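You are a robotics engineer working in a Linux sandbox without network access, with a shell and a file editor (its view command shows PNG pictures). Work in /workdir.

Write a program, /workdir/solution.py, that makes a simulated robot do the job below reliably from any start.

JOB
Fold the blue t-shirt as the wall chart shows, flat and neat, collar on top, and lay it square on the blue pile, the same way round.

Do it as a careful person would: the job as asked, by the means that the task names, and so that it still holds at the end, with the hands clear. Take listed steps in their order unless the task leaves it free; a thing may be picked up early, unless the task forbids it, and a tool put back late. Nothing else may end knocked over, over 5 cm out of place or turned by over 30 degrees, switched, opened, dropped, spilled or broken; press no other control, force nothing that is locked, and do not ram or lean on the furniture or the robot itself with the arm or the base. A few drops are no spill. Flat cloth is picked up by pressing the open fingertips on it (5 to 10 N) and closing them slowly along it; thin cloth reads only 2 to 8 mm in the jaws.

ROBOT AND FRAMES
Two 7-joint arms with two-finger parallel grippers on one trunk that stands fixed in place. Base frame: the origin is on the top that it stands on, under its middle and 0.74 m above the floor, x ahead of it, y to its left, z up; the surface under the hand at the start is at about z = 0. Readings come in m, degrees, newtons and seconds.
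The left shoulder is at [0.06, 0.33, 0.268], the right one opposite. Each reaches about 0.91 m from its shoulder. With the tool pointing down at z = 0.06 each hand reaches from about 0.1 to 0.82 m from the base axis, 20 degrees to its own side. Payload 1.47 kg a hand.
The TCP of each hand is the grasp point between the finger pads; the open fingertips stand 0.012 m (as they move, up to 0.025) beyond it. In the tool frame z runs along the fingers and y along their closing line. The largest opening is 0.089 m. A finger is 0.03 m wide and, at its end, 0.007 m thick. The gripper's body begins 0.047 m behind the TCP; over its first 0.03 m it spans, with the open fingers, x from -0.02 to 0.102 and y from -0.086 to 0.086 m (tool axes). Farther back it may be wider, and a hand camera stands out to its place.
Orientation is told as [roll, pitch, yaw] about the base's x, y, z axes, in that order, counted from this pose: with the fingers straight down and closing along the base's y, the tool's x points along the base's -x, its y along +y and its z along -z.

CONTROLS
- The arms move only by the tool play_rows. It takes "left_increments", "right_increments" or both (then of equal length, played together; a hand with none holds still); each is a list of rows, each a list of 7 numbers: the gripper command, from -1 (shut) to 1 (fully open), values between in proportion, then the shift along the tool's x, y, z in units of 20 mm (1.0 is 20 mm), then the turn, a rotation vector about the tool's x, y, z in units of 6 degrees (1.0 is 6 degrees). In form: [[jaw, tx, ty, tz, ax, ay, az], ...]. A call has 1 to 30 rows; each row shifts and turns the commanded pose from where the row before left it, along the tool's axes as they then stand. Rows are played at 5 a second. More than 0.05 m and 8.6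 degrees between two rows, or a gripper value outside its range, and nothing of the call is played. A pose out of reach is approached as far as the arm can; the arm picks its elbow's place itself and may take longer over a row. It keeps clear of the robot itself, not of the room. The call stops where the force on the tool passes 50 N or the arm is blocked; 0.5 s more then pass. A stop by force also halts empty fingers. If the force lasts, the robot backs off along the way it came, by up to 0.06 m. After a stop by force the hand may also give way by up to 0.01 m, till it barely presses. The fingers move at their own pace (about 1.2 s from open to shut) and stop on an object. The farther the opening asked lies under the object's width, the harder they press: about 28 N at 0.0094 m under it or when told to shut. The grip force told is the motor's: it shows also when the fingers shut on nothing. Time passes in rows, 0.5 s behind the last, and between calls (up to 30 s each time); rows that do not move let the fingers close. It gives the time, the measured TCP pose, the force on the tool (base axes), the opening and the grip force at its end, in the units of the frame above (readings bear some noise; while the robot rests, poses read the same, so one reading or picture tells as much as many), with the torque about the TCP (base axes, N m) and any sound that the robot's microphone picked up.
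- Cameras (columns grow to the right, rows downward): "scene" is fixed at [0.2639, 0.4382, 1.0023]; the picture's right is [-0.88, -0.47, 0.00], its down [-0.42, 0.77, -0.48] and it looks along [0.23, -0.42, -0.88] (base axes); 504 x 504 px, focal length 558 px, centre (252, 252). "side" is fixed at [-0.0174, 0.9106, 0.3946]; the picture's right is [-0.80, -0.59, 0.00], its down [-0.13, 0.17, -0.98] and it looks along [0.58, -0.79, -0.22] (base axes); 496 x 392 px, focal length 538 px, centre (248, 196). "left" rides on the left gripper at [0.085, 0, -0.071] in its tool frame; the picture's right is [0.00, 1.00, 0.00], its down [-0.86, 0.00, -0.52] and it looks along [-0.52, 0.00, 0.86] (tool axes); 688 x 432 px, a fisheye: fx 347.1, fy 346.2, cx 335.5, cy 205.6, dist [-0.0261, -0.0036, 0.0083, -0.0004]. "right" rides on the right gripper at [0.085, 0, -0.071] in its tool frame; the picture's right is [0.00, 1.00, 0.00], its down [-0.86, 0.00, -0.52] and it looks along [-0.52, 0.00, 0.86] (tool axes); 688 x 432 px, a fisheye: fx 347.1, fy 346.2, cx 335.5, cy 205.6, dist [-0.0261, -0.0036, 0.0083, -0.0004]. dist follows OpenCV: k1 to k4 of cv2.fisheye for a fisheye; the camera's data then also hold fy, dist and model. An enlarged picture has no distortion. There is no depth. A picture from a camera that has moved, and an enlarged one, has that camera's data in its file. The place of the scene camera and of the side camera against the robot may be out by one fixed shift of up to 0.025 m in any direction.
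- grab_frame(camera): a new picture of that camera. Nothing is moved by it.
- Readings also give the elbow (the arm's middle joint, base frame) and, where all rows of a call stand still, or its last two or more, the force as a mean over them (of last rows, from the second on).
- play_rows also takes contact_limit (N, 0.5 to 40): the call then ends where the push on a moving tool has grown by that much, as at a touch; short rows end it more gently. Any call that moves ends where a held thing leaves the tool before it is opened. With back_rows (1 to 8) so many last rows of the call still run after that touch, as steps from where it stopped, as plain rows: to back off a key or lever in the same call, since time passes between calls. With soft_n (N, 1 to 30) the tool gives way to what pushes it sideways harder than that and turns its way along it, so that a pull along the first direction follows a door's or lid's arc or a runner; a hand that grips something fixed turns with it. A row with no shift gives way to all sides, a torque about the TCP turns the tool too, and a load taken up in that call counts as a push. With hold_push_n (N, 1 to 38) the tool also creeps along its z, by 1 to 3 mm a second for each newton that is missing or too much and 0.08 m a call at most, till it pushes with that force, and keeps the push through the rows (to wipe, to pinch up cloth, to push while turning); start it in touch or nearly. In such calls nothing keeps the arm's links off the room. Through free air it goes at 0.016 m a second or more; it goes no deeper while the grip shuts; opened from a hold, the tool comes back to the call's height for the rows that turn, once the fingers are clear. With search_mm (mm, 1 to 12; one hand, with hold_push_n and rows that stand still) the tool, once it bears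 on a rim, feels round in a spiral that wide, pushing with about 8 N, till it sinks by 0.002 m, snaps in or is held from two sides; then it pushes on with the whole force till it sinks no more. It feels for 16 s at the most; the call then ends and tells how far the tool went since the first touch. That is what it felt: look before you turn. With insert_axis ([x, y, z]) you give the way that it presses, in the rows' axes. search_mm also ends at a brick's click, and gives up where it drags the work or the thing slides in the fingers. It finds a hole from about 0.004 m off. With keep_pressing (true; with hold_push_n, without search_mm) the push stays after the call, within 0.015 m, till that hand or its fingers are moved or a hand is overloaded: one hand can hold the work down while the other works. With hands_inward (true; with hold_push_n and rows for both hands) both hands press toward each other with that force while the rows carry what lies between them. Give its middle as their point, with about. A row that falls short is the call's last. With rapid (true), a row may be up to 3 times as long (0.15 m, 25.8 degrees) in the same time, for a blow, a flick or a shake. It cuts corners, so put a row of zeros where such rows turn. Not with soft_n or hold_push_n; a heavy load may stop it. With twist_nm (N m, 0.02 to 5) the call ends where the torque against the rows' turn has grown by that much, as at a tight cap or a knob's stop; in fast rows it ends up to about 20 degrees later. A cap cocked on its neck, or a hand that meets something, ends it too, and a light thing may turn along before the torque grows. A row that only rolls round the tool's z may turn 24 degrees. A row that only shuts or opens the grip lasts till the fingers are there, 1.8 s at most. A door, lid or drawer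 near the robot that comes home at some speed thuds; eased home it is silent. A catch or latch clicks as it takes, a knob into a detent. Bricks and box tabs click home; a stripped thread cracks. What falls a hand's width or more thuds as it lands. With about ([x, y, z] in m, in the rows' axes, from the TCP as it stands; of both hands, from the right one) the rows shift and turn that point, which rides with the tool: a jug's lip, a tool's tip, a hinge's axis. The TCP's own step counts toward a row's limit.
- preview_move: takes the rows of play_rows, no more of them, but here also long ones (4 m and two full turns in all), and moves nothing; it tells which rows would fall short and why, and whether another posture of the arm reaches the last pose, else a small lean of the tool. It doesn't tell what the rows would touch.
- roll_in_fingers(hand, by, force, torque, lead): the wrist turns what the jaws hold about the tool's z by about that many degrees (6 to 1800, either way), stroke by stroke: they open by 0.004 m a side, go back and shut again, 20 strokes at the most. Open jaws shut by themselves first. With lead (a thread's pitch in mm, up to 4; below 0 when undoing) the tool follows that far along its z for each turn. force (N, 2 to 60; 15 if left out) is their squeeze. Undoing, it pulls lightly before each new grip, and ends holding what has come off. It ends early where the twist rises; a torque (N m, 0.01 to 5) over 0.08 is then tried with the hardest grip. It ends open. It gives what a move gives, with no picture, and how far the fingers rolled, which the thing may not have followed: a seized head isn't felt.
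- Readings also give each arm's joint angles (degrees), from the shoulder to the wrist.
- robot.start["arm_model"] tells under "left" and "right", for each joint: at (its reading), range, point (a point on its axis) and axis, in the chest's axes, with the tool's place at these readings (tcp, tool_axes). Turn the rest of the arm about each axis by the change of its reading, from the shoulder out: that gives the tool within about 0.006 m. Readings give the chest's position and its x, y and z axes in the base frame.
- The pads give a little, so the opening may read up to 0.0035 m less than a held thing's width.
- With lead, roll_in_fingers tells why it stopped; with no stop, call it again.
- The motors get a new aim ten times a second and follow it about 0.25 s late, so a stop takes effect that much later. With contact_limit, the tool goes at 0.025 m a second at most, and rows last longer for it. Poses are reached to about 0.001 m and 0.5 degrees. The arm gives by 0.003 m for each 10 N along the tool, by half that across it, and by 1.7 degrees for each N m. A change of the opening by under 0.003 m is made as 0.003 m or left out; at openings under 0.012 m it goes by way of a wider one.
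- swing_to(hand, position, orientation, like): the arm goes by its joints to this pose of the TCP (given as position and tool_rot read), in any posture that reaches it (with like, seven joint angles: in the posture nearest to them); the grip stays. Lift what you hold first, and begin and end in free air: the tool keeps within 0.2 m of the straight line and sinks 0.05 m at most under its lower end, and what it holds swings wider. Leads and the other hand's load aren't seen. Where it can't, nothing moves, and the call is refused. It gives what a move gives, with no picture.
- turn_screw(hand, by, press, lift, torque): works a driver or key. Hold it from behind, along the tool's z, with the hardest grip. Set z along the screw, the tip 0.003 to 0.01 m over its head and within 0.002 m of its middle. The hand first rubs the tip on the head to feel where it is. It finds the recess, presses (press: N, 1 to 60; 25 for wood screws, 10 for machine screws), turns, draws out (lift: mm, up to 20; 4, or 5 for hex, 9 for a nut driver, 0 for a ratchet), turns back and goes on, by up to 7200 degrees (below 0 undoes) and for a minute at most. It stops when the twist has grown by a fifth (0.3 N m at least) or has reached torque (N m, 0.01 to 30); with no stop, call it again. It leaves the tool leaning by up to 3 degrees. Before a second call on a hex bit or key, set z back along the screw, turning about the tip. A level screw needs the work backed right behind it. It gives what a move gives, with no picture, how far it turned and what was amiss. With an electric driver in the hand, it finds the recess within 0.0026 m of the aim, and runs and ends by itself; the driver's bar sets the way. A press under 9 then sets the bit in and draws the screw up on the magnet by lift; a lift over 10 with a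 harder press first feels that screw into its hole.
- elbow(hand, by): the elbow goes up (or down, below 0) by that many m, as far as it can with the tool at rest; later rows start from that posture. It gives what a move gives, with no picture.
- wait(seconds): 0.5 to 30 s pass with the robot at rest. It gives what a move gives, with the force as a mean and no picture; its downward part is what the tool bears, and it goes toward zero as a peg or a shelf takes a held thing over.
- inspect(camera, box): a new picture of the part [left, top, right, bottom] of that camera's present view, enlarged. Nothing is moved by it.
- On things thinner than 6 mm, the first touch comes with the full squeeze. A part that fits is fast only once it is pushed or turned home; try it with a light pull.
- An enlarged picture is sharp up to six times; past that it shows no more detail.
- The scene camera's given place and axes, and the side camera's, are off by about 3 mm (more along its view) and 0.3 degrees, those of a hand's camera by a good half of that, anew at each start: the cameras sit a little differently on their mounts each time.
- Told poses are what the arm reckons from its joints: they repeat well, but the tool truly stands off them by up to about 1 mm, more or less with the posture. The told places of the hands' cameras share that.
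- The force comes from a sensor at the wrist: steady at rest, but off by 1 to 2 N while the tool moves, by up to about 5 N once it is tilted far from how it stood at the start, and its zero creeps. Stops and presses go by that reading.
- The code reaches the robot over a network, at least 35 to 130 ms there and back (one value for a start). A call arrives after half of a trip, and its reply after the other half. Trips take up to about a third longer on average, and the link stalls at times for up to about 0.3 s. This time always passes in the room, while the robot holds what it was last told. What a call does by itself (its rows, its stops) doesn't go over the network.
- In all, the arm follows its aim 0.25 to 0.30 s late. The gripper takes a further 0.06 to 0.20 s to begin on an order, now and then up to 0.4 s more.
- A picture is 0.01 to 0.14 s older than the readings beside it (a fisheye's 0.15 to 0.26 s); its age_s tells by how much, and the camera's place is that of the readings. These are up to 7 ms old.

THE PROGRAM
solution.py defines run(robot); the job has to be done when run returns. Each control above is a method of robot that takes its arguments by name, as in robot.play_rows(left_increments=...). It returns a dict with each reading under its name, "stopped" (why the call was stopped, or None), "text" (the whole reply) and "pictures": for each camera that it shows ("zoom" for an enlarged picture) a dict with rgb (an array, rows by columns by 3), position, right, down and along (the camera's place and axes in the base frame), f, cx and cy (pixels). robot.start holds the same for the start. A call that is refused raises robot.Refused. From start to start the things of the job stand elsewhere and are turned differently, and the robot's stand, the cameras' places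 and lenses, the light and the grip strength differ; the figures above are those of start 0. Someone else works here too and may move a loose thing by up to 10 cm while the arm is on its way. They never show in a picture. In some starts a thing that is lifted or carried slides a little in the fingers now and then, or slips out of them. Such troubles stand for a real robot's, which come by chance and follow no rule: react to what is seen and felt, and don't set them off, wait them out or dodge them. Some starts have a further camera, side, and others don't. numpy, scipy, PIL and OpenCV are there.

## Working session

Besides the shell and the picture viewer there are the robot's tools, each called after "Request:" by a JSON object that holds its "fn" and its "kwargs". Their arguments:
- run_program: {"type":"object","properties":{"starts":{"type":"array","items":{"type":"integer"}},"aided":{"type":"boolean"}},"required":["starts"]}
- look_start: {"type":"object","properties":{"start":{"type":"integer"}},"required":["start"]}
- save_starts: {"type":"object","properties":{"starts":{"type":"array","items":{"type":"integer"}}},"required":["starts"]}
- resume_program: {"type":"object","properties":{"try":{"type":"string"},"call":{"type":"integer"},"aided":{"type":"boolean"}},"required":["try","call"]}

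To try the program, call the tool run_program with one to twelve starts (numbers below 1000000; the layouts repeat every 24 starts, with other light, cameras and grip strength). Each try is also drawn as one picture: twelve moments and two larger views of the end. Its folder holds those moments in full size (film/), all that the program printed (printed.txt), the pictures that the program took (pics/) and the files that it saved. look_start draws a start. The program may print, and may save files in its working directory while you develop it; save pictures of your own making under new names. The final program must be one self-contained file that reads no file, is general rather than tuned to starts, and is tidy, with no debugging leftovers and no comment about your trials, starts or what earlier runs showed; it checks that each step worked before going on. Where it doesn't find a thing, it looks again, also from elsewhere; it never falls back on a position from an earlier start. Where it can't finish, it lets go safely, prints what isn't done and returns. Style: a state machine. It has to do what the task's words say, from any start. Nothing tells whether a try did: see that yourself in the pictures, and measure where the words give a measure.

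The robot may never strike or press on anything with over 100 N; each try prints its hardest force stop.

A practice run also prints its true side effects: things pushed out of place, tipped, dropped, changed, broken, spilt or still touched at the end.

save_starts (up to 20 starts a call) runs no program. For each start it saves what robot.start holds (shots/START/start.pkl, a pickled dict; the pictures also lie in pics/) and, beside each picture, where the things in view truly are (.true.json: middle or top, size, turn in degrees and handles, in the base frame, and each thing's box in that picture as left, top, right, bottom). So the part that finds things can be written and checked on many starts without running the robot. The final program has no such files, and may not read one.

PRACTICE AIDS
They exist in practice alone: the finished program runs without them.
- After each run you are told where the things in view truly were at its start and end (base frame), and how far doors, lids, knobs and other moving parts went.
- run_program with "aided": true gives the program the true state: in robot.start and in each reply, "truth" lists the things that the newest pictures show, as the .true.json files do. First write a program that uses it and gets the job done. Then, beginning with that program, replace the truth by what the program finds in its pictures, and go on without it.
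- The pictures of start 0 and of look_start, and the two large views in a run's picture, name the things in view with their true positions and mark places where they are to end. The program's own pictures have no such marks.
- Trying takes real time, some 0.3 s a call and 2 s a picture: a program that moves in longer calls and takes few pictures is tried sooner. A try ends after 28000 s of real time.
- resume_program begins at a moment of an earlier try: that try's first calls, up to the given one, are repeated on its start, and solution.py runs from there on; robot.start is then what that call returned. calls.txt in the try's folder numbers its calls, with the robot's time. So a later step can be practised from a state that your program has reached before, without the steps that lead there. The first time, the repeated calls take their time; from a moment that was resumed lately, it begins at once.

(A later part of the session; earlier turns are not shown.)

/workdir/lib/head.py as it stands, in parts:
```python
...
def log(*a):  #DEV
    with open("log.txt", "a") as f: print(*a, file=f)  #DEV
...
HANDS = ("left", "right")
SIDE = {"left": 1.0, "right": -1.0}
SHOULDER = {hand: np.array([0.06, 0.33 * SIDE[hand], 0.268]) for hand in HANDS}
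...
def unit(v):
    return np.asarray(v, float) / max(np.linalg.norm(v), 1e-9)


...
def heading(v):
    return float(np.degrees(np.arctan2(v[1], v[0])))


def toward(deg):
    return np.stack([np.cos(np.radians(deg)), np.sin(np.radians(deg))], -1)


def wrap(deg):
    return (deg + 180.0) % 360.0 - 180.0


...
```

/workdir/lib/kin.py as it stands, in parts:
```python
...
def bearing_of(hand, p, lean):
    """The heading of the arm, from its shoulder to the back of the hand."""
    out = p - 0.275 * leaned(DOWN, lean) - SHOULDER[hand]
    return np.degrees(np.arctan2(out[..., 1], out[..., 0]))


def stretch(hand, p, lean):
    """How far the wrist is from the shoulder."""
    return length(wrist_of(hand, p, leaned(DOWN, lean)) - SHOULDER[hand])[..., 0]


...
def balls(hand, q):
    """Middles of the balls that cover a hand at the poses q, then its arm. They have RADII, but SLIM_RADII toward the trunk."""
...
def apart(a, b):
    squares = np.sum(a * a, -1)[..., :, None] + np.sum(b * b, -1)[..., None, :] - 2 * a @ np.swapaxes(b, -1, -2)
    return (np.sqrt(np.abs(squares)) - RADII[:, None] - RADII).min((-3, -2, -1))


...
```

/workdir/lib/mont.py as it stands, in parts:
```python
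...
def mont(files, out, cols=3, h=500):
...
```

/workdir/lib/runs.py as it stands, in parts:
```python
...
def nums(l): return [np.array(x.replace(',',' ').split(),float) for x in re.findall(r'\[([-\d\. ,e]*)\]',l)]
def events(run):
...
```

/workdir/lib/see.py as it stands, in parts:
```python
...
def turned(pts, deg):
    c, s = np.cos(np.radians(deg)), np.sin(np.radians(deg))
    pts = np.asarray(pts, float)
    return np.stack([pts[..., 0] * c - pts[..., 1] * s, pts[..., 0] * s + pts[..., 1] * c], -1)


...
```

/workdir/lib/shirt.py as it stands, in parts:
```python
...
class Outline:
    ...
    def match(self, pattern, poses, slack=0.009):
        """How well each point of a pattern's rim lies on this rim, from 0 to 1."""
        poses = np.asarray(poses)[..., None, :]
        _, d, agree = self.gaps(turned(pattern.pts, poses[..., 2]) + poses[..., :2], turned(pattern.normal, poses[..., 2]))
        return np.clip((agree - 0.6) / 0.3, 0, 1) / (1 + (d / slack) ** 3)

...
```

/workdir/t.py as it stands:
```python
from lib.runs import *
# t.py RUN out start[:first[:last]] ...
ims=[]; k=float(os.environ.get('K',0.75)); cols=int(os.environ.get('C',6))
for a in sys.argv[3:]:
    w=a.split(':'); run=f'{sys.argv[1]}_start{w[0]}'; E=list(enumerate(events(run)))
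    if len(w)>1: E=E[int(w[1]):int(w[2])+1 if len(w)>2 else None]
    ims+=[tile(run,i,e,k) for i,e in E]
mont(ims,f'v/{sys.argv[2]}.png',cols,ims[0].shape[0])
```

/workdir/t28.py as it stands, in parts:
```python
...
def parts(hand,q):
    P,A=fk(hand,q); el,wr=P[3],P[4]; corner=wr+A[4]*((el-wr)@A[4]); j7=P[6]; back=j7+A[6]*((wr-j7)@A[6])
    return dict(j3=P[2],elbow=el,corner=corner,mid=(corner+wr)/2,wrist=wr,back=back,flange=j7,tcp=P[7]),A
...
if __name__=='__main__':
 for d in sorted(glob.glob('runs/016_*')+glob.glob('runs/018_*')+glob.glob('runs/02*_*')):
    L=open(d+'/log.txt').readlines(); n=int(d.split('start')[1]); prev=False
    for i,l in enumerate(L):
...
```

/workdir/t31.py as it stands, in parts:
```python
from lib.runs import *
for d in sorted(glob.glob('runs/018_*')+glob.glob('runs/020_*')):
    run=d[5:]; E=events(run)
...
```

View /workdir/v/a.png

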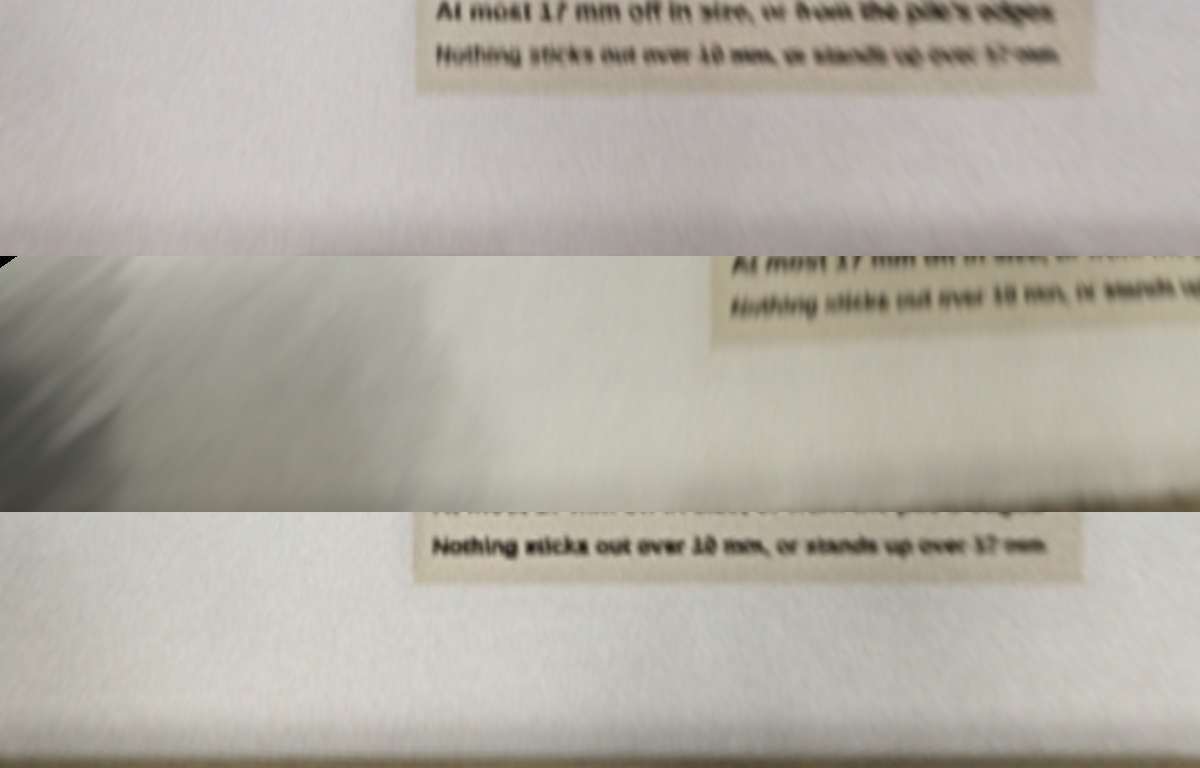

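```bash
cd /workdir; export OMP_NUM_THREADS=1; cat > t33.py <<'E'
from lib.runs import *
rows=[]
for d in sorted(glob.glob('runs/018_*')+glob.glob('runs/020_*')):
    run=d[5:]; E=events(run)
    for i,e in enumerate(E):
        act=[l.split()[0]+(l.split()[1] if l[0] in 'RF' else '') for l in e['lines'] if re.match('RELAY|FOLD|DRAW|TURN',l)]
        if not act: continue
        P=[]
        for l in e['calls']:
            if 'take' in l or 'carry' in l or 'let_go' in l:
                n=nums(l[l.index('|'):])
                if n[0][2]<.3 and n[3][2]<.3: P.append((np.r_[n[0],n[1]],np.r_[n[3],n[4]]))
        if not P: continue
        lines=[(heading(a[:2]-b[:2])+90)%360-90 for a,b in P]
        ap=min(apart(balls('left',a)[None].astype(np.float32),balls('right',b)[None].astype(np.float32)) for a,b in P)
        bad=[re.search(r'(force on|blocked[^|]*)',l)[0][:40] for l in e['calls'] if re.search('force on|blocked',l)]+[l.split()[0] for l in e['lines'] if l.startswith(('POSTURE','MISHAP'))]
        far=max(max(lines)-90,90-min(lines))
        rows.append((far,f"{run[:3]} {run[9:]} i{i} {act[0]} lines {min(lines):.0f} {max(lines):.0f} apart {ap:.3f} {bad[:2]}",ap,bad))
for r in sorted(rows,key=lambda r:-r[0]):
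    if r[0]>95 or r[2]<.012 or r[3]: print(r[1])
print(len(rows))
E
python3 t33.py
```

```text
018 50 i7 RELAYberth lines 131 224 apart 0.095 []
018 56 i4 RELAYhem lines -40 100 apart 0.058 ['POSTURE']
020 73 i18 RELAYhem* lines -40 43 apart 0.019 ['blocked (forearm on something outside); ', 'blocked; the commanded pose is now the m']
020 74 i3 RELAYhem* lines 121 220 apart 0.097 ['blocked (forearm on something outside); ', 'MISHAP']
018 48 i15 RELAYhem lines -39 100 apart 0.056 ['POSTURE']
018 50 i13 FOLDside lines 206 219 apart 0.039 []
020 73 i3 RELAYtop lines 149 217 apart 0.064 []
020 74 i11 FOLDside lines 204 216 apart 0.036 []
020 73 i5 RELAYside lines 149 216 apart 0.053 ['blocked (hand on something outside); the', 'blocked; the commanded pose is now the m']
018 50 i15 DRAW lines 212 213 apart 0.074 []
018 54 i10 RELAYside lines -32 90 apart 0.058 []
020 83 i18 DRAW lines 210 211 apart 0.084 []
018 51 i7 RELAYberth lines -30 90 apart 0.081 ['POSTURE']
020 83 i21 DRAW lines 204 209 apart 0.036 []
020 83 i6 RELAYtop lines 170 208 apart 0.110 []
018 53 i6 RELAYberth lines 101 208 apart 0.033 []
020 72 i6 RELAYside* lines 152 202 apart 0.058 []
020 88 i3 RELAYspread lines 119 201 apart 0.046 []
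020 91 i6 RELAYside* lines -21 125 apart 0.043 []
020 83 i11 RELAYtop lines 180 199 apart 0.145 []
020 72 i5 RELAYside* lines -18 164 apart 0.040 []
018 60 i18 RELAYberth lines -18 74 apart 0.052 []
020 72 i9 FOLDside lines 162 196 apart 0.068 []
018 55 i8 RELAYberth lines -15 88 apart 0.092 []
018 48 i5 RELAYberth lines 89 195 apart 0.040 []
020 88 i11 RELAYhem* lines -15 -10 apart 0.098 []
018 54 i7 RELAYberth lines 80 195 apart 0.020 []
020 91 i4 RELAYside* lines -15 79 apart 0.020 []
020 94 i7 RELAYside* lines -15 162 apart 0.033 []
020 94 i10 RELAYside* lines -15 78 apart 0.033 []
020 75 i4 RELAYside* lines -14 135 apart 0.064 []
020 94 i14 FOLDside lines 163 194 apart 0.051 []
018 53 i13 FOLDside lines -14 9 apart 0.047 []
020 94 i5 RELAYside* lines -13 159 apart 0.039 []
020 75 i6 FOLDside lines 164 193 apart 0.089 []
018 55 i7 RELAYtop lines 168 193 apart 0.102 []
020 81 i12 FOLDside lines -13 16 apart 0.047 []
020 81 i13 FOLDside lines 170 192 apart 0.052 []
018 55 i11 FOLDside lines -12 2 apart 0.051 []
018 62 i17 FOLDside lines 163 192 apart 0.071 []
018 62 i16 FOLDside lines -11 8 apart 0.053 []
018 60 i9 RELAYberth lines -11 90 apart 0.095 []
018 48 i12 RELAYberth lines -11 88 apart 0.064 ['POSTURE']
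018 62 i7 RELAYside lines 78 190 apart 0.122 []
020 91 i14 FOLDside lines -10 12 apart 0.014 []
018 54 i16 RELAYside lines -10 90 apart 0.049 []
020 85 i8 FOLDside lines 168 189 apart 0.079 []
020 83 i7 RELAYhem* lines -9 179 apart 0.063 []
018 60 i11 RELAYside lines 70 189 apart 0.096 []
018 52 i16 RELAYberth lines -9 90 apart 0.090 []
020 72 i10 DRAW lines 180 188 apart 0.084 []
020 85 i7 FOLDside lines -8 8 apart 0.054 []
020 81 i6 RELAYside* lines 160 188 apart 0.091 []
020 75 i7 FOLDside lines -8 6 apart 0.016 []
018 52 i17 FOLDside lines 166 188 apart 0.054 []
018 55 i9 FOLDside lines 168 186 apart 0.092 []
018 53 i11 FOLDside lines 153 186 apart 0.111 []
018 53 i9 RELAYside lines 79 186 apart 0.149 []
018 53 i8 FOLDside lines -6 20 apart 0.066 []
018 62 i6 FOLDside lines -6 21 apart 0.046 []
018 54 i18 RELAYberth lines 82 186 apart 0.015 []
020 88 i12 RELAYtop lines 112 180 apart -0.023 ['blocked (forearm on something outside); ', 'force on']
018 62 i5 FOLDside lines 3 17 apart 0.045 ['POSTURE']
018 52 i11 RELAYtop lines 54 173 apart 0.116 ['MISHAP']
018 57 i3 RELAYberth lines 170 171 apart 0.093 ['MISHAP']
018 62 i11 FOLDside lines 151 166 apart 0.069 ['POSTURE']
020 78 i16 TURN lines 17 87 apart -0.002 []
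020 78 i15 FOLDhem lines 18 20 apart 0.024 ['blocked (arm near the other arm); the co']
018 50 i9 RELAYside lines 18 35 apart 0.040 ['POSTURE', 'POSTURE']
018 56 i13 TURN lines 20 115 apart 0.011 []
018 52 i14 RELAYhem lines 91 160 apart 0.087 ['POSTURE']
018 49 i10 TURN lines 133 159 apart 0.010 []
018 48 i4 RELAYhem lines 22 128 apart -0.016 ['MISHAP', 'POSTURE']
020 74 i7 RELAYside* lines 23 115 apart 0.038 ['blocked (forearm on something outside); ']
018 49 i8 FOLDside lines 26 59 apart 0.090 ['blocked; the commanded pose is now the m']
020 73 i16 RELAYside* lines 153 154 apart 0.134 ['force on', 'blocked; the commanded pose is now the m']
018 53 i5 RELAYtop lines 30 131 apart 0.083 ['blocked (arm near the other arm); the co']
020 88 i8 RELAYtop lines 30 74 apart 0.085 ['blocked (arm near the other arm); the co']
018 49 i4 RELAYside lines 30 51 apart 0.034 ['blocked (forearm on something outside); ']
018 49 i6 FOLDside lines 36 37 apart 0.054 ['blocked; the commanded pose is now the m', 'MISHAP']
018 50 i11 RELAYberth lines 44 122 apart 0.041 ['blocked; the commanded pose is now the m']
018 49 i9 FOLDhem lines 127 132 apart 0.010 []
020 73 i4 RELAYside lines 49 60 apart 0.045 ['blocked (hand on something outside); the', 'blocked; the commanded pose is now the m']
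020 74 i13 FOLDhem lines 128 131 apart 0.012 []
020 83 i19 FOLDhem lines 119 121 apart -0.006 []
018 62 i2 RELAYside lines 109 113 apart 0.079 ['POSTURE']
018 60 i17 RELAYside lines 70 71 apart 0.143 ['POSTURE']
018 57 i7 FOLDhem lines 95 101 apart 0.055 ['POSTURE']
305
```

```bash
cd /workdir; export OMP_NUM_THREADS=1; cat t25.py | head -30; cat > t34.py <<'E'
from t28 import *
from lib.runs import nums
R=[]
for d in sorted(glob.glob('runs/018_*')+glob.glob('runs/02*_*')):
    L=open(d+'/log.txt').readlines()
    for i,l in enumerate(L):
        if l[0]!='#' or 'take' not in l or 'poise' in l: continue
        n=nums(l[l.index('|'):])
        if len(n)<8: continue
        for k,hand in enumerate(HANDS):
            q=np.r_[n[3*k],n[3*k+1]]; J=n[6+k]
            if q[2]>.2: continue
            p,A=parts(hand,J); b=balls(hand,q); el=b[12]; wr=b[7]
            line=unit(p['wrist']-SHOULDER[hand]); up=unit([0,0,1]-line*line[2]); side=np.cross(up,line)
            e=p['elbow']-SHOULDER[hand]; sw=np.degrees(np.arctan2(e@side,e@up))*SIDE[hand]
            R.append((k,SIDE[hand]*wrap(q[3]-bearing_of(hand,q[:3],q[4:])),stretch(hand,q[:3],q[4:]),sw,np.linalg.norm(p['elbow']-el),np.linalg.norm(p['wrist']-wr),np.hypot(*q[4:]),SIDE[hand]*(q[4:]@turned(toward(bearing_of(hand,q[:3],q[4:])),90))))
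R=np.array(R); np.save('/tmp/R.npy',R); print(len(R))
for d0,d1 in ((0,.2),(.2,.25),(.25,.3),(.3,.36),(.36,.45),(.45,.7)):
    s=f'd {d0}-{d1}: '
    for t0 in range(-160,160,40):
        m=(R[:,2]>=d0)&(R[:,2]<d1)&(R[:,1]>=t0)&(R[:,1]<t0+40)
        s+=f"[{t0}] "+(f"{np.percentile(R[m,3],5):.0f}/{np.median(R[m,3]):.0f}/{np.percentile(R[m,3],95):.0f} e{np.percentile(R[m,4],90):.2f} n{m.sum()} " if m.any() else '- ')
    print(s)
E
python3 t34.py
```

```text
from lib.dev import *
from scipy.spatial.transform import Rotation as Rot
S=start(2); M=S['arm_model']
def fk(hand,q):
    m=M[hand]; R=np.eye(3); t=np.zeros(3); out=[]; ax=[]
    for p,axis,at,a in zip(m['point'],m['axis'],m['at'],q):
        p=np.array(p); out.append(R@p+t+[0,0,.268]); ax.append(R@axis)
        r=Rot.from_rotvec(np.array(axis)*(a-at),degrees=True).as_matrix()
        t=R@(p-r@p)+t; R=R@r
    return np.array(out+[R@np.array(m['tcp'])+t+[0,0,.268]]),np.array(ax)
if __name__=='__main__':
    n=np.array([np.cos(np.radians(44)),np.sin(np.radians(44)),0])
    for q in ([79,-53,-29,127,-24,102,-9],[82,-54,-32,129,-26,100,-43],[15,-35,0,125,0,90,15],[65,-58,-79,166,-75,68,-99],[51,-64,-59,163,-50,74,-103]):
        P,A=fk('left',q); print(q,np.round(P[[3,4,7]],2).tolist(),'wall',np.round(.55-P[[3,4,7]]@n,3),'axis4',np.round(A[3],2))
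1061
d 0-0.2: [-160] - [-120] -2/-2/8 e0.04 n5 [-80] -16/-5/4 e0.08 n18 [-40] -14/0/6 e0.06 n43 [0] -17/-5/6 e0.06 n55 [40] -11/-1/11 e0.05 n35 [80] -19/-2/3 e0.09 n18 [120] -25/-13/-1 e0.11 n22 
d 0.2-0.25: [-160] - [-120] -4/-1/3 e0.02 n4 [-80] -11/-0/1 e0.05 n8 [-40] -7/-1/5 e0.04 n20 [0] -8/-4/-1 e0.04 n13 [40] -9/-4/1 e0.04 n21 [80] -6/-0/2 e0.03 n34 [120] -7/-7/-7 e0.04 n1 
d 0.25-0.3: [-160] -0/0/1 e0.00 n3 [-120] -3/-0/1 e0.01 n16 [-80] -2/-0/1 e0.01 n21 [-40] -1/0/2 e0.01 n35 [0] -1/1/2 e0.01 n19 [40] -2/0/3 e0.02 n18 [80] -2/0/1 e0.01 n15 [120] -0/0/0 e0.01 n3 
d 0.3-0.36: [-160] -7/1/5 e0.04 n14 [-120] -0/0/5 e0.03 n13 [-80] -3/1/2 e0.01 n17 [-40] 1/3/6 e0.03 n18 [0] 1/5/10 e0.05 n24 [40] -6/5/13 e0.06 n32 [80] -3/2/6 e0.03 n12 [120] 3/4/6 e0.02 n4 
d 0.36-0.45: [-160] -10/1/9 e0.05 n29 [-120] -4/1/9 e0.03 n16 [-80] -6/3/6 e0.03 n21 [-40] 0/5/9 e0.05 n23 [0] -4/3/8 e0.03 n34 [40] -6/10/16 e0.07 n36 [80] -4/-2/8 e0.04 n12 [120] 6/7/15 e0.07 n20 
d 0.45-0.7: [-160] -4/7/15 e0.04 n42 [-120] 1/4/11 e0.03 n45 [-80] -2/7/13 e0.04 n63 [-40] 5/7/19 e0.05 n27 [0] -3/10/22 e0.07 n44 [40] 3/18/25 e0.06 n37 [80] -3/4/15 e0.04 n35 [120] 7/9/21 e0.08 n16 
```

```bash
cd /workdir; export OMP_NUM_THREADS=1; python3 - <<'E'
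from lib.runs import *
ims=[]
for s in (1,2,16):
    for c in ('scene','side','left'):
        f=f'shots/{s}/pics/000_{c}.png'
        if os.path.exists(f): im=cv2.imread(f); ims.append(cv2.resize(im,(int(im.shape[1]*420/im.shape[0]),420)))
mont(ims[:6],'v/a.png',3,420)
E
```

```text
(no output)
```

View /workdir/v/a.png

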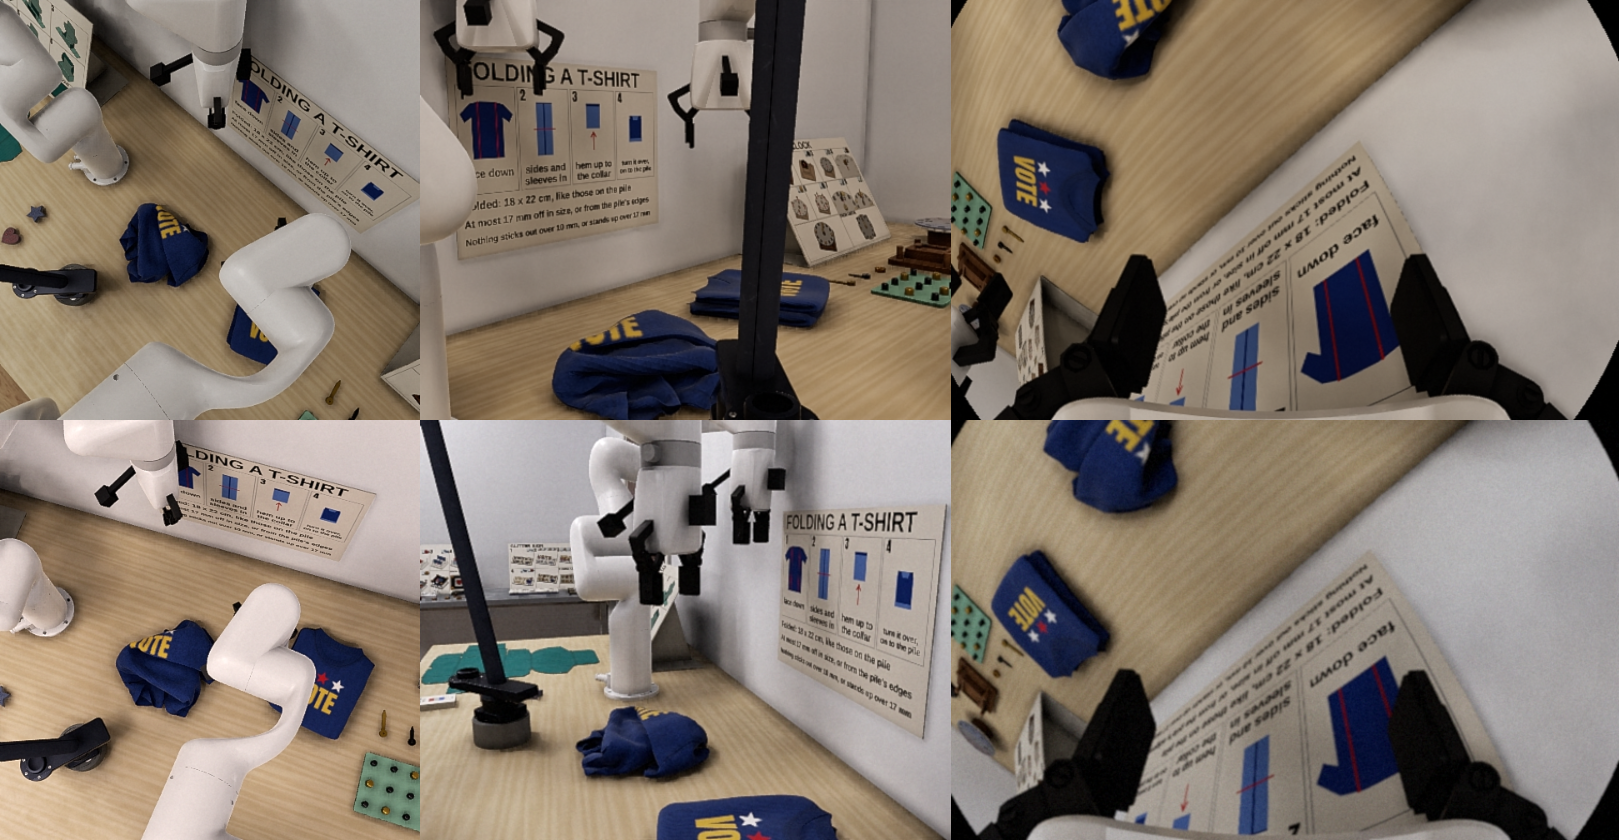

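```bash
cd /workdir; tail -42 runs/020_start73/log.txt | cut -c1-330 | sed 's/  */ /g'
```

```text
 option hem 1 False -0.038 [ 0.12 0.27 -40. ]
 option hem 1 True -0.011 [ 0.385 0.216 229.741]
 option hem -1 False -0.032 [ 0.36 0.25 240. ]
 option hem 1 False -0.021 [ 0.16 -0.15 70. ]
 option hem -1 False -0.021 [ 0.38 0.23 230. ]
 option hem -1 True -0.995 [ 0.383 0.279 219.741]
 grip side 0.037
 option side 1 False -0.075 [ 0.12 0.29 -50. ]
 option side 1 True -1.079 [ 0.404 0.062 146.84 ]
 option side -1 False -1.025 [ 0.42 0.25 210. ]
 grip side 0.037
RELAY hem* [0.259 0.303] [0.06 0.115] [ 0.385 0.216 229.741] -0.036 expect (array([ 0.4 , 0.23, -130. ]), np.False_) turns [[43.0, -13.0, -13.0], [-40.0, 0.0, 0.0]] [[43.0, -4.0, -4.0], [-40.0, 0.0, 0.0]]
#350 [3855s t=690.1] take/poise | l [0.269 0.24 0.38 ] [32 0 0] F[-0.3, 0.0, 0.0] w88.4 | r [ 0.3 -0.24 0.38] [-25 0 0] F[-0.3, 0.0, -0.2] w88.8 [8, -46, 8, 124, 6, 101, 46] [16, -40, 2, 122, 2, 98, 44]
#351 [3859s t=694.2] transfer/take | l [0.246 0.317 0.03 ] [ 43 -13 -13] F[-0.7, -0.1, 0.3] w40.4 | r [0.048 0.13 0.027] [43 -4 -3] F[-0.5, 0.1, -0.1] w39.6 [2, -24, -12, 171, 8, 48, 29] [47, 23, 44, 126, -19, 41, 60]
#352 [3866s t=696.0] transfer/take | l [0.246 0.317 0.007] [ 43 -13 -13] F[-0.2, -0.2, 0.3] w40.4 | r [0.045 0.129 0.005] [43 -4 -4] F[-0.3, 0.1, 0.3] w39.6 [4, -18, -12, 172, 11, 41, 27] [49, 27, 41, 126, -22, 39, 62]
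#353 [3880s t=698.2] transfer/take | l [0.26 0.302 0.006] [ 44 -13 -13] F[-1.6, 0.7, 9.0] w2.8 | r [0.058 0.117 0.004] [43 -4 -3] F[-1.5, 0.8, 5.7] w2.0 [7, -14, -11, 170, 15, 39, 27] [46, 25, 42, 129, -21, 38, 60]
#354 [3911s t=703.3] transfer/carry | l [ 0.179 -0.237 0.434] [-40 2 -12] F[-0.2, -0.1, -0.6] w2.4 | r [-0.024 -0.058 0.434] [-40 0 0] F[-0.2, -0.1, -0.2] w2.0
#355 [3937s t=707.7] transfer/carry | l [0.493 0.126 0.014] [-41 0 0] F[-0.3, -0.1, -0.1] w2.4 | r [0.281 0.305 0.013] [-40 0 0] F[-0.5, -0.1, 0.1] w2.0
#356 [3944s t=709.0] transfer/let_go | l [0.5 0.135 0.014] [-41 0 0] F[-0.2, -0.3, 0.0] w24.4 | r [0.288 0.314 0.012] [-40 0 0] F[-0.4, 0.2, 0.2] w24.0
#357 [3949s t=710.4] transfer/let_go | l [0.504 0.142 0.102] [-41 0 0] F[0.0, -0.3, -0.3] w24.4 | r [0.294 0.319 0.101] [-40 0 0] F[-0.4, 0.3, -0.2] w24.0
#358 [3951s t=712.2] pictures/rest stopped in row 1 (left hand): the arm was blocked (forearm on something outside); the comm | l [0.503 0.141 0.102] [-41 0 0] F[-0.4, -0.7, 0.0] w43.6 | r [0.294 0.32 0.1 ] [-40 0 0] F[-0.3, 0.5, -0.2] w45.2
 short 0.6338 [array([-40., 22., 67., 122., -27., 52., 2.]), array([-88., -61., 132., 53., 41., 79., 95.])]
#359 [3952s t=713.2] pictures/rest | l [0.504 0.141 0.149] [-41 1 0] F[0.1, 0.0, -0.1] w88.8 | r [0.293 0.32 0.1 ] [-40 0 0] F[-0.4, 0.3, 0.1] w88.4
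#360 [3955s t=714.9] pictures/rest | l [0.38 0.194 0.273] [-41 0 0] F[0.0, -0.3, -0.3] w88.8 | r [0.293 0.32 0.1 ] [-40 0 0] F[-0.4, 0.2, 0.0] w88.4
 short 0.1605 [array([-98., 39., 136., 129., -27., 83., 8.])]
#361 [3956s t=716.5] pictures/rest | l [0.38 0.194 0.273] [-41 0 0] F[-0.1, -0.2, 0.0] w88.8 | r [0.293 0.32 0.151] [-21 0 0] F[-0.6, 0.3, 0.4] w88.4
#362 [3958s t=717.8] pictures/rest | l [0.38 0.194 0.273] [-41 0 0] F[0.0, -0.3, 0.0] w88.8 | r [0.294 0.242 0.183] [-28 0 0] F[-0.6, 0.4, 0.2] w88.4
 short 0.5274 [array([-71., -50., 111., 76., 46., 83., 72.])]
#363 [3958s t=718.6] pictures/rest | l [0.38 0.194 0.273] [-42 0 0] F[0.3, -0.2, 0.2] w88.8 | r [0.294 0.242 0.183] [-28 0 0] F[-0.5, 0.3, 0.0] w88.4
#364 [3959s t=719.4] pictures/rest | l [0.38 0.194 0.273] [-42 0 0] F[0.3, 0.1, 0.2] w88.8 | r [0.294 0.242 0.183] [-28 0 0] F[-0.4, 0.3, 0.1] w88.4
 short 0.1605 [array([-98., 39., 136., 128., -27., 83., 7.])]
#365 [3960s t=720.4] pictures/rest | l [0.38 0.194 0.273] [-42 0 0] F[0.2, -0.2, -0.1] w88.8 | r [0.294 0.241 0.183] [-14 0 0] F[-0.6, 0.1, 0.0] w88.4
#366 [3962s t=721.1] pictures/rest | l [0.38 0.194 0.273] [-42 0 0] F[0.2, 0.0, 0.0] w88.8 | r [0.294 0.242 0.182] [-14 0 0] F[-0.1, 0.2, 0.1] w88.4
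 short 0.5291 [array([-71., -49., 113., 76., 44., 82., 58.])]
POSTURE left [-97.7, 39.4, 135.9, 128.5, -26.7, 83.0, 6.7]
 swing refused it found no way there; nothing moved
#367 [3963s t=722.7] rest/poise stopped (left hand): the arm was blocked; the commanded pose is now the measured one | l [0.395 0.182 0.245] [-37 -7 3] F[0.2, 0.3, -0.2] w88.8 | r [0.294 0.242 0.183] [-14 0 0] F[-0.2, -0.2, 0.3] w88.4 [-84, 33, 122, 123, -25, 85, 12] [-71, -49, 113, 76, 44, 82, 58]
#368 [3965s t=723.6] rest/poise | l [0.367 0.196 0.275] [-28 -5 2] F[0.0, 0.5, 0.2] w88.8 | r [0.294 0.242 0.182] [-14 0 0] F[-0.4, -1.3, -0.2] w88.4
 short 0.1607 [array([-92., 39., 132., 125., -26., 89., 22.])]
POSTURE right [-71.1, -48.9, 113.1, 76.5, 44.4, 82.4, 58.3]
#369 [3969s t=726.7] rest/poise | l [0.367 0.196 0.275] [-28 -5 2] F[-0.1, -0.3, -0.3] w88.8 | r [ 0.3 -0.24 0.38] [0 0 0] F[-0.5, 0.1, -0.1] w88.4 [-92, 39, 132, 125, -26, 89, 22] [16, -40, 2, 122, 2, 98, 18]
UNFINISHED an arm cannot get back to its resting pose
```

```bash
cd /workdir; grep -E "^(STRING|RELAY|JUDGE|   no|MISHAP)" runs/020_start88/log.txt | cut -c1-150 | sed 's/  */ /g'; export OMP_NUM_THREADS=1; K=0.62 C=8 python3 t.py 020 a 88:0:7 88:13:22 73:9:14
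```

```text
JUDGE unknown [] 0.233
STRING right [0.316 0.061] [ 0.36 -0.29 120. ] 0.036
JUDGE unknown [] 0.419
STRING right [0.157 0.071] [ 0.38 -0.35 120. ] 0.029
JUDGE unknown [] 0.451
STRING right [0.175 0.041] [ 0.38 -0.35 120. ] 0.029
JUDGE unknown [] 0.438
RELAY spread [ 0.386 -0.353] [ 0.196 -0.002] [ 0.28 -0.01 110. ] 0.016
JUDGE unknown [] 0.421
STRING left [0.141 0.19 ] [ 0.42 0.23 -130. ] 0.025
JUDGE unknown [] 0.386
STRING left [ 0.282 -0.111] [ 0.44 0.25 -130. ] 0.033
JUDGE unknown [] 0.441
STRING left [ 0.109 -0.064] [ 0.42 0.23 -130. ] 0.03
JUDGE unknown [] 0.48
RELAY spread [ 0.103 -0.089] [0.422 0.216] [ 0.32 -0.01 120. ] 0.009
JUDGE 0.33 [ 0.535 -0.006 172.987] down False 0 parts [0.03 0. 0.11 0.98] hems [ 0.024 -0.089] [ 0.017 -0.109] sleeves [0.383 0.192] [ 0.318 -0.24
 no: left hand would fall short: row 7, 8, 9 (row 7: the arm would meet the robot's body; short by 0.227 m and 10.0 degrees; another posture of the 
 no: left hand would fall short: row 6, 7, 8, 9 (row 6: the arm would meet the other arm; short by 0.029 m and 4.0 degrees; another posture of the a
 no: left hand would fall short: row 7, 8, 9 (row 7: the arm would meet the robot's body; short by 0.295 m and 19.0 degrees; another posture of the 
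RELAY top [0.249 0.251] [ 0.137 -0.127] [ 0.18 0.25 -60. ] -0.045 expect (array([ 0.381, -0.035, 129.458]), np.False_) turns [[-16.0, -10.0, 3.0
JUDGE 0.47 [ 0.336 -0.035 117.416] down False 0 parts [0.9 0.97 0.92 0. ] hems [0.006 0.153] [ 0.005 -0.152] sleeves [0.313 0.212] [ 0.343 -0.209]
RELAY side* [0.024 0.158] [ 0.205 -0.077] [0.05 0.044 0.168] -0.008 expect (array([ 0.18, -0.15, 80. ]), np.False_) turns [[-52.0, -11.0, 15.0], [-9
JUDGE 0.62 [ 0.189 -0.144 81.83 ] down False 0 parts [0.95 0.93 0.78 0.35] hems [0.008 0.154] [ 0.008 -0.149] sleeves [0.339 0.217] [ 0.33 -0.237]
 no: left hand would fall short: row 8, 9 (row 8: the arm would meet the other arm; short by 0.007 m and 2.0 degrees; no clear posture reaches the l
RELAY side* [0.447 0.145] [ 0.324 -0.139] [ 0.393 -0.096 164.714] -0.05 expect (array([ 0.22, -0.27, 90. ]), np.False_) turns [[-113.0, 0.0, 0.0], 
JUDGE 0.48 [ 0.222 -0.275 92.789] down False 0 parts [0.23 0.61 0.7 0.8 ] hems [0.065 0.136] [ 0.01 -0.154] sleeves [0.315 0.175] [ 0.327 -0.247]
 no: right hand would fall short: row 6 (row 6: the arm would meet the robot's body; short by 0.009 m and 0.0 degrees; another posture of the arm re
 no: right hand would fall short: row 6 (row 6: the arm would meet the robot's body; short by 0.009 m and 0.0 degrees; another posture of the arm re
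 no: right hand would fall short: row 6 (row 6: the arm would meet the robot's body; short by 0.009 m and 0.0 degrees; another posture of the arm re
 no: left hand would fall short: row 7, 8, 9 (row 7: the arm would meet the robot's body; short by 0.226 m and 3.0 degrees; another posture of the a
RELAY hem* [ 0.358 -0.241] [ 0.099 -0.198] [ 0.209 -0.195 77.894] -0.216 expect (array([ 0.2 , -0.25, 90. ]), np.False_) turns [[-9.0, 0.0, 0.0], [-1
JUDGE 0.51 [ 0.208 -0.242 90.076] down False 0 parts [0.33 0.3 0.69 0.97] hems [0.062 0.142] [ 0.003 -0.149] sleeves [0.33 0.162] [ 0.326 -0.246]
RELAY top [0.07 0.086] [0.43 0.079] [ 0.32 -0.01 120. ] -0.035 expect (array([ 0.188, 0.29 , -58.804]), np.False_) turns [[-1.0, -15.0, 0.0], 
MISHAP ('left', array([ 0.07 , 0.088, 0.007, -1.121, -15.226, 0.298]))
JUDGE unknown [] 0.406
 no: left hand would fall short: row 6 (row 6: the arm would meet the other arm; short by 0.014 m and 1.0 degrees; another posture of the arm reache
STRING left [0.153 0.025] [ 0.42 0.25 -130. ] 0.026
JUDGE 0.3 [ 0.2 0.046 12.378] down False 0 parts [0.77 0.83 0.46 0. ] hems [0.005 0.142] [-0.001 -0.149] sleeves [0.278 0.178] [0.22 0.049]
 no: left hand would fall short: row 8, 9 (row 8: the arm would meet the other arm; short by 0.019 m and 4.0 degrees; no clear posture reaches the l
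 no: left hand would fall short: row 8, 9 (row 8: the arm would meet the other arm; short by 0.007 m and 1.0 degrees; no clear posture reaches the l
 no: left hand would fall short: row 8, 9 (row 8: the arm would meet the robot's body; short by 0.018 m and 4.0 degrees; another posture of the arm 
 no: left hand would fall short: row 8, 9 (row 8: the arm would meet the robot's body; short by 0.008 m and 2.0 degrees; another posture of the arm 
RELAY side* [0.384 0.153] [ 0.247 -0.081] [ 0.233 -0.107 37.236] -0.146 expect (array([ 0.18, -0.21, 80. ]), np.False_) turns [[-120.0, 0.0, 0.0], [-
JUDGE unknown [] 0.416
STRING right [0.44 0.079] [ 0.36 -0.29 120. ] 0.036
JUDGE unknown [] 0.496
 no: left hand would fall short: row 9 (row 9: the arm would meet the other arm; short by 0.062 m and 0.0 degrees; another posture of the arm reache
 no: left hand would fall short: row 9 (row 9: the arm would meet the other arm; short by 0.055 m and 0.0 degrees; another posture of the arm reache
 no: left hand would fall short: row 7, 8, 9 (row 7: the arm would meet the robot's body; short by 0.007 m and 1.0 degrees; another posture of the a
 no: left hand would fall short: row 7, 8, 9 (row 7: the arm would meet the robot's body; short by 0.007 m and 1.0 degrees; another posture of the a
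 no: right hand would fall short: row 8 (row 8: the arm would meet the robot's body; short by 0.022 m and 6.0 degrees; another posture of the arm re
STRING right [0.112 0.121] [ 0.36 -0.33 120. ] 0.031
JUDGE unknown [] 0.491
 no: left hand would fall short: row 9 (row 9: the arm would meet the other arm; short by 0.066 m and 0.0 degrees; another posture of the arm reache
 no: left hand would fall short: row 9 (row 9: the arm would meet the other arm; short by 0.055 m and 0.0 degrees; another posture of the arm reache
 no: left hand would fall short: row 8, 9 (row 8: the arm would meet the robot's body; short by 0.061 m and 19.0 degrees; another posture of the arm
 no: left hand would fall short: row 8, 9 (row 8: the arm would meet the robot's body; short by 0.061 m and 19.0 degrees; another posture of the arm
 no: right hand would fall short: row 7, 8, 9 (row 7: the arm would meet the robot's body; short by 0.265 m and 4.0 degrees; another posture of the 
 no: right hand would fall short: row 8 (row 8: the arm would meet the robot's body; short by 0.006 m and 2.0 degrees; another posture of the arm re
STRING right [0.125 0.077] [ 0.38 -0.35 120. ] 0.029
JUDGE unknown [] 0.477
 no: left hand would fall short: row 9 (row 9: the arm would meet the other arm; short by 0.046 m and 0.0 degrees; another posture of the arm reache
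 no: left hand would fall short: row 9 (row 9: the arm would meet the other arm; short by 0.061 m and 0.0 degrees; another posture of the arm reache
 no: left hand would fall short: row 9 (row 9: the arm would meet the other arm; short by 0.045 m and 0.0 degrees; another posture of the arm reache
 no: left hand would fall short: row 9 (row 9: the arm would meet the other arm; short by 0.035 m and 0.0 degrees; another posture of the arm reache
 no: left hand would fall short: row 9 (row 9: the arm would meet the other arm; short by 0.052 m and 0.0 degrees; another posture of the arm reache
 no: right hand would fall short: row 7, 8, 9 (row 7: the arm would meet the robot's body; short by 0.241 m and 4.0 degrees; another posture of the 
 no: left hand would fall short: row 7, 8, 9 (row 7: the arm would meet the robot's body; short by 0.208 m and 11.0 degrees; another posture of the 
 no: left hand would fall short: row 7, 8, 9 (row 7: the arm would meet the robot's body; short by 0.179 m and 6.0 degrees; another posture of the a
STRING right [0.095 0.008] [ 0.36 -0.29 120. ] 0.022
JUDGE unknown [] 0.48
 no: left hand would fall short: row 8, 9 (row 8: the arm would meet the robot's body; short by 0.049 m and 15.0 degrees; another posture of the arm
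 no: left hand would fall short: row 8, 9 (row 8: the arm would meet the robot's body; short by 0.049 m and 15.0 degrees; another posture of the arm
STRING right [0.09 0.037] [ 0.38 -0.35 120. ] 0.028
JUDGE unknown [] 0.465
RELAY spread [ 0.392 -0.352] [0.216 0.037] [ 0.34 0.01 130. ] 0.007
JUDGE 0.44 [ 0.324 -0.174 94.106] down False 0 parts [0.01 0.74 0. 0.95] hems [0.039 0.148] [ 0.3 -0.229] sleeves [0.324 0.248] [ 0.306 -0.23 ]
RELAY top [0.078 0.13 ] [0.508 0.145] [ 0.36 -0.01 130. ] 0.003 expect (array([ 0.144, 0.215, -47.827]), np.False_) turns [[2.0, -32.0, -1.0], [
```

View /workdir/v/a.png

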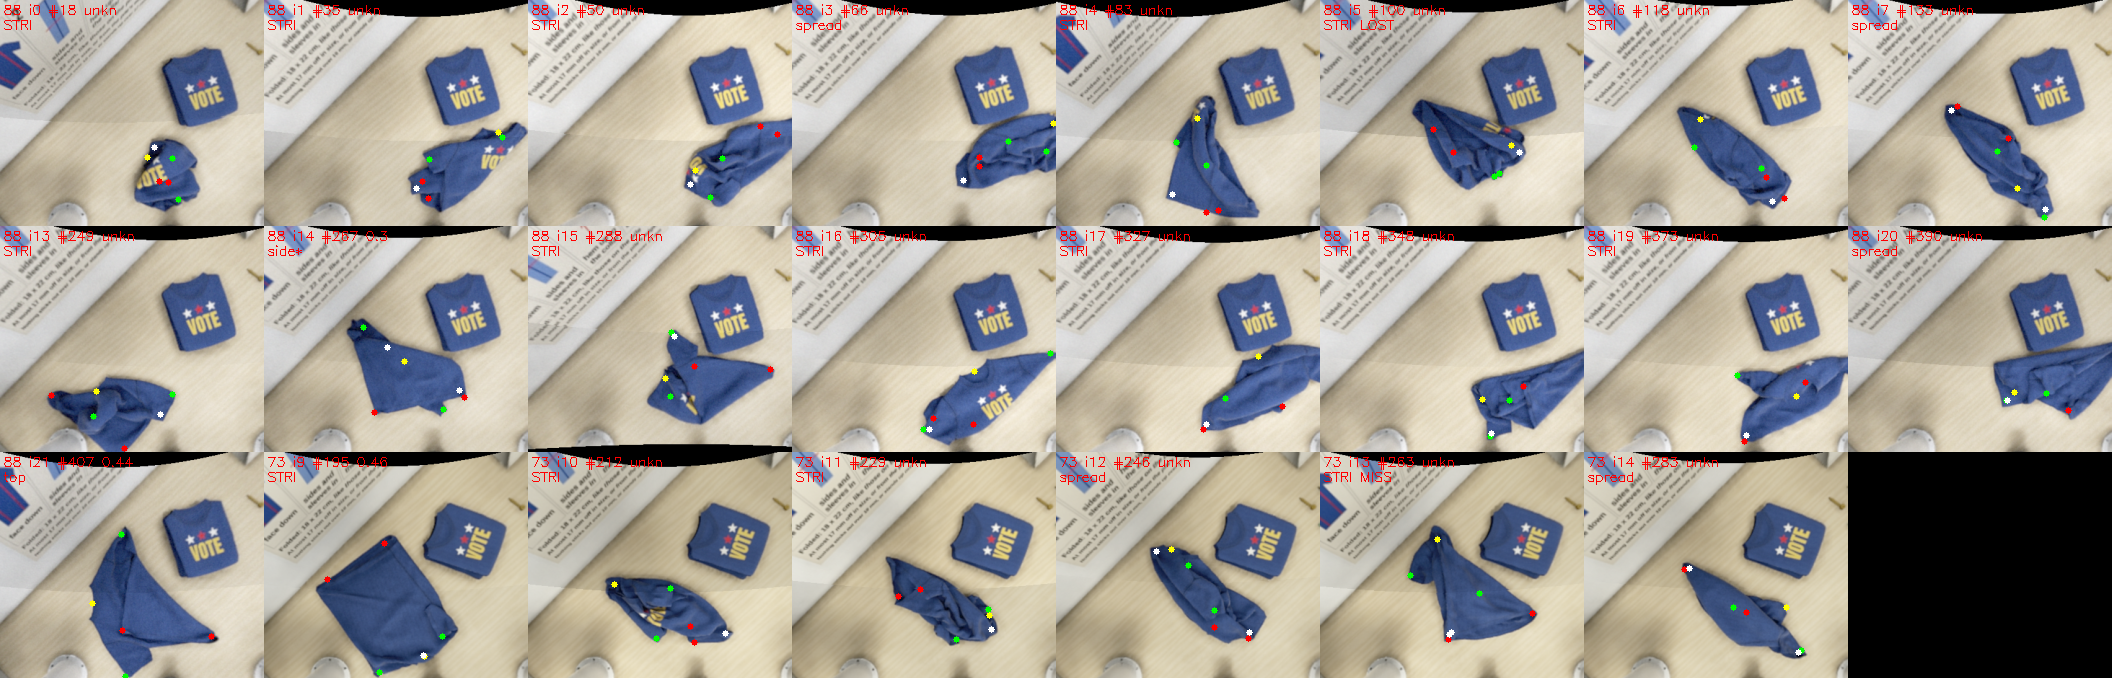

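```bash
cd /workdir; export OMP_NUM_THREADS=1; cat t27.py; python3 t27.py 020; grep -H -E "^(ONPILE)" runs/020_*/log.txt runs/018_*/log.txt | sed 's/  */ /g' | cut -c1-170;  for s in 72 74 75 78 81 85 91 94; do grep -E "^PACKET" runs/020_start$s/log.txt | tail -1; done
```

```text
from lib.runs import *
for d in sorted(glob.glob(f'runs/{sys.argv[1]}_start*')):
    L=open(d+'/log.txt').read().split('\n')
    for l in L:
        if l.startswith('PACKET'): pk=nums(l)
        if l.startswith('TURN'): tn=nums(l)
        if l.startswith('END'):
            T=ast.literal_eval(l[4:]); s=[t for t in T if t['name']=='blue t-shirt'][0]; P=[t for t in T if t['name']!='blue t-shirt']
            pile=np.r_[P[0]['centre'][:2],P[0]['yaw']+90] if P else tn[1]
            C=local(np.array(s['corners'])[:,:2],pile); C=C[np.lexsort((C[:,1],C[:,0]>0))]
            print(d[-2:],'est',(local(tn[1][:2],pile)*1000).round(),round(wrap(tn[1][2]-pile[2]),1),'size',pk[2],'corners',*(C*1000).round().astype(int).tolist(),'neck',(local(s['neck'][:2],pile)*1000).round(),'mid',(local(s['centre'][:2],pile)*1000).round(),'top',s['top_z'])
72 est [-4.  2.] 0.1 size [0.215 0.179] corners [-113, -83] [-121, 87] [82, -79] [66, 96] neck [84. 10.] mid [-25.   3.] top 0.079
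74 est [0. 0.] 0.0 size [0.211 0.177] corners [-112, -89] [-111, 84] [74, -106] [84, 90] neck [ 86. -11.] mid [-19.  -1.] top 0.078
75 est [-2.  0.] -0.5 size [0.214 0.181] corners [-116, -84] [-112, 86] [95, -81] [83, 86] neck [103.  -9.] mid [-20.   2.] top 0.079
78 est [-2. -0.] 0.1 size [0.225 0.178] corners [-121, -85] [-122, 87] [61, -95] [71, 105] neck [77. -1.] mid [-26.   1.] top 0.078
81 est [-3.  4.] 0.0 size [0.208 0.186] corners [-109, -82] [-106, 96] [83, -88] [84, 88] neck [91. -2.] mid [-20.   4.] top 0.081
85 est [-0.  2.] 0.5 size [0.213 0.177] corners [-113, -87] [-115, 84] [83, -85] [75, 93] neck [86. -7.] mid [-21.   1.] top 0.081
91 est [-3.  0.] 0.2 size [0.221 0.184] corners [-127, -90] [-127, 82] [51, -97] [65, 96] neck [ 72. -10.] mid [-36.  -6.] top 0.083
94 est [-2. -2.] -0.5 size [0.211 0.182] corners [-112, -89] [-112, 82] [90, -93] [73, 107] neck [93.  1.] mid [-15.  -0.] top 0.078
runs/020_start72/log.txt:ONPILE [array([-0.009, 0.008, 3.251])] [-0.121 -0.089] [0.106 0.094]
runs/020_start74/log.txt:ONPILE [array([-0.006, -0.007, -2.618])] [-0.116 -0.106] [0.099 0.088]
runs/020_start75/log.txt:ONPILE [array([-0.001, -0.016, -1.9 ])] [-0.119 -0.088] [0.109 0.096]
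runs/020_start78/log.txt:ONPILE [array([-0.018, 0.01 , -6.141])] [-0.126 -0.094] [0.107 0.1 ]
runs/020_start81/log.txt:ONPILE [array([-0.003, 0.002, -0.645])] [-0.113 -0.091] [0.107 0.096]
runs/020_start85/log.txt:ONPILE [array([-0.008, -0.001, 1.337])] [-0.121 -0.094] [0.104 0.097]
runs/020_start91/log.txt:ONPILE [array([-0.027, -0.003, 1.744])] [-0.129 -0.097] [0.109 0.092]
runs/020_start94/log.txt:ONPILE [array([ 0.001, -0.006, 5.983])] [-0.117 -0.096] [0.104 0.109]
runs/018_start49/log.txt:ONPILE [array([ 0.003, -0.001, -1.724])] [-0.117 -0.087] [0.101 0.103]
runs/018_start53/log.txt:ONPILE [array([0.011, 0.002, 1.136])] [-0.113 -0.104] [0.115 0.097]
runs/018_start55/log.txt:ONPILE [array([ 0.003, -0.001, 1.685])] [-0.115 -0.121] [0.118 0.12 ]
runs/018_start56/log.txt:ONPILE [array([-0.013, 0.007, 9.703])] [-0.126 -0.096] [0.105 0.097]
runs/018_start57/log.txt:ONPILE [array([ 0.002, -0.012, 4.486])] [-0.108 -0.13 ] [0.127 0.123]
PACKET [   0.34    0.18 -170.14] at [ 0.243 -0.011] [0.215 0.179] out 0.001 fill 0.938
PACKET [   0.275   -0.007 -136.304] at [ 0.246 -0.009] [0.211 0.177] out 0.002 fill 0.938
PACKET [  0.427   0.11  178.724] at [0.233 0.   ] [0.214 0.181] out 0.002 fill 0.962
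PACKET [  0.421   0.189 109.013] at [ 0.247 -0.006] [0.225 0.178] out 0.002 fill 0.941
PACKET [   0.414    0.106 -176.529] at [ 0.246 -0.006] [0.208 0.186] out 0.002 fill 0.943
PACKET [  0.373   0.14  182.348] at [ 0.255 -0.011] [0.213 0.177] out 0.003 fill 0.962
PACKET [  0.377   0.138 180.91 ] at [ 0.244 -0.003] [0.221 0.184] out 0.001 fill 0.949
PACKET [  0.309   0.087 181.236] at [ 0.234 -0.009] [0.211 0.182] out 0.002 fill 0.955
```

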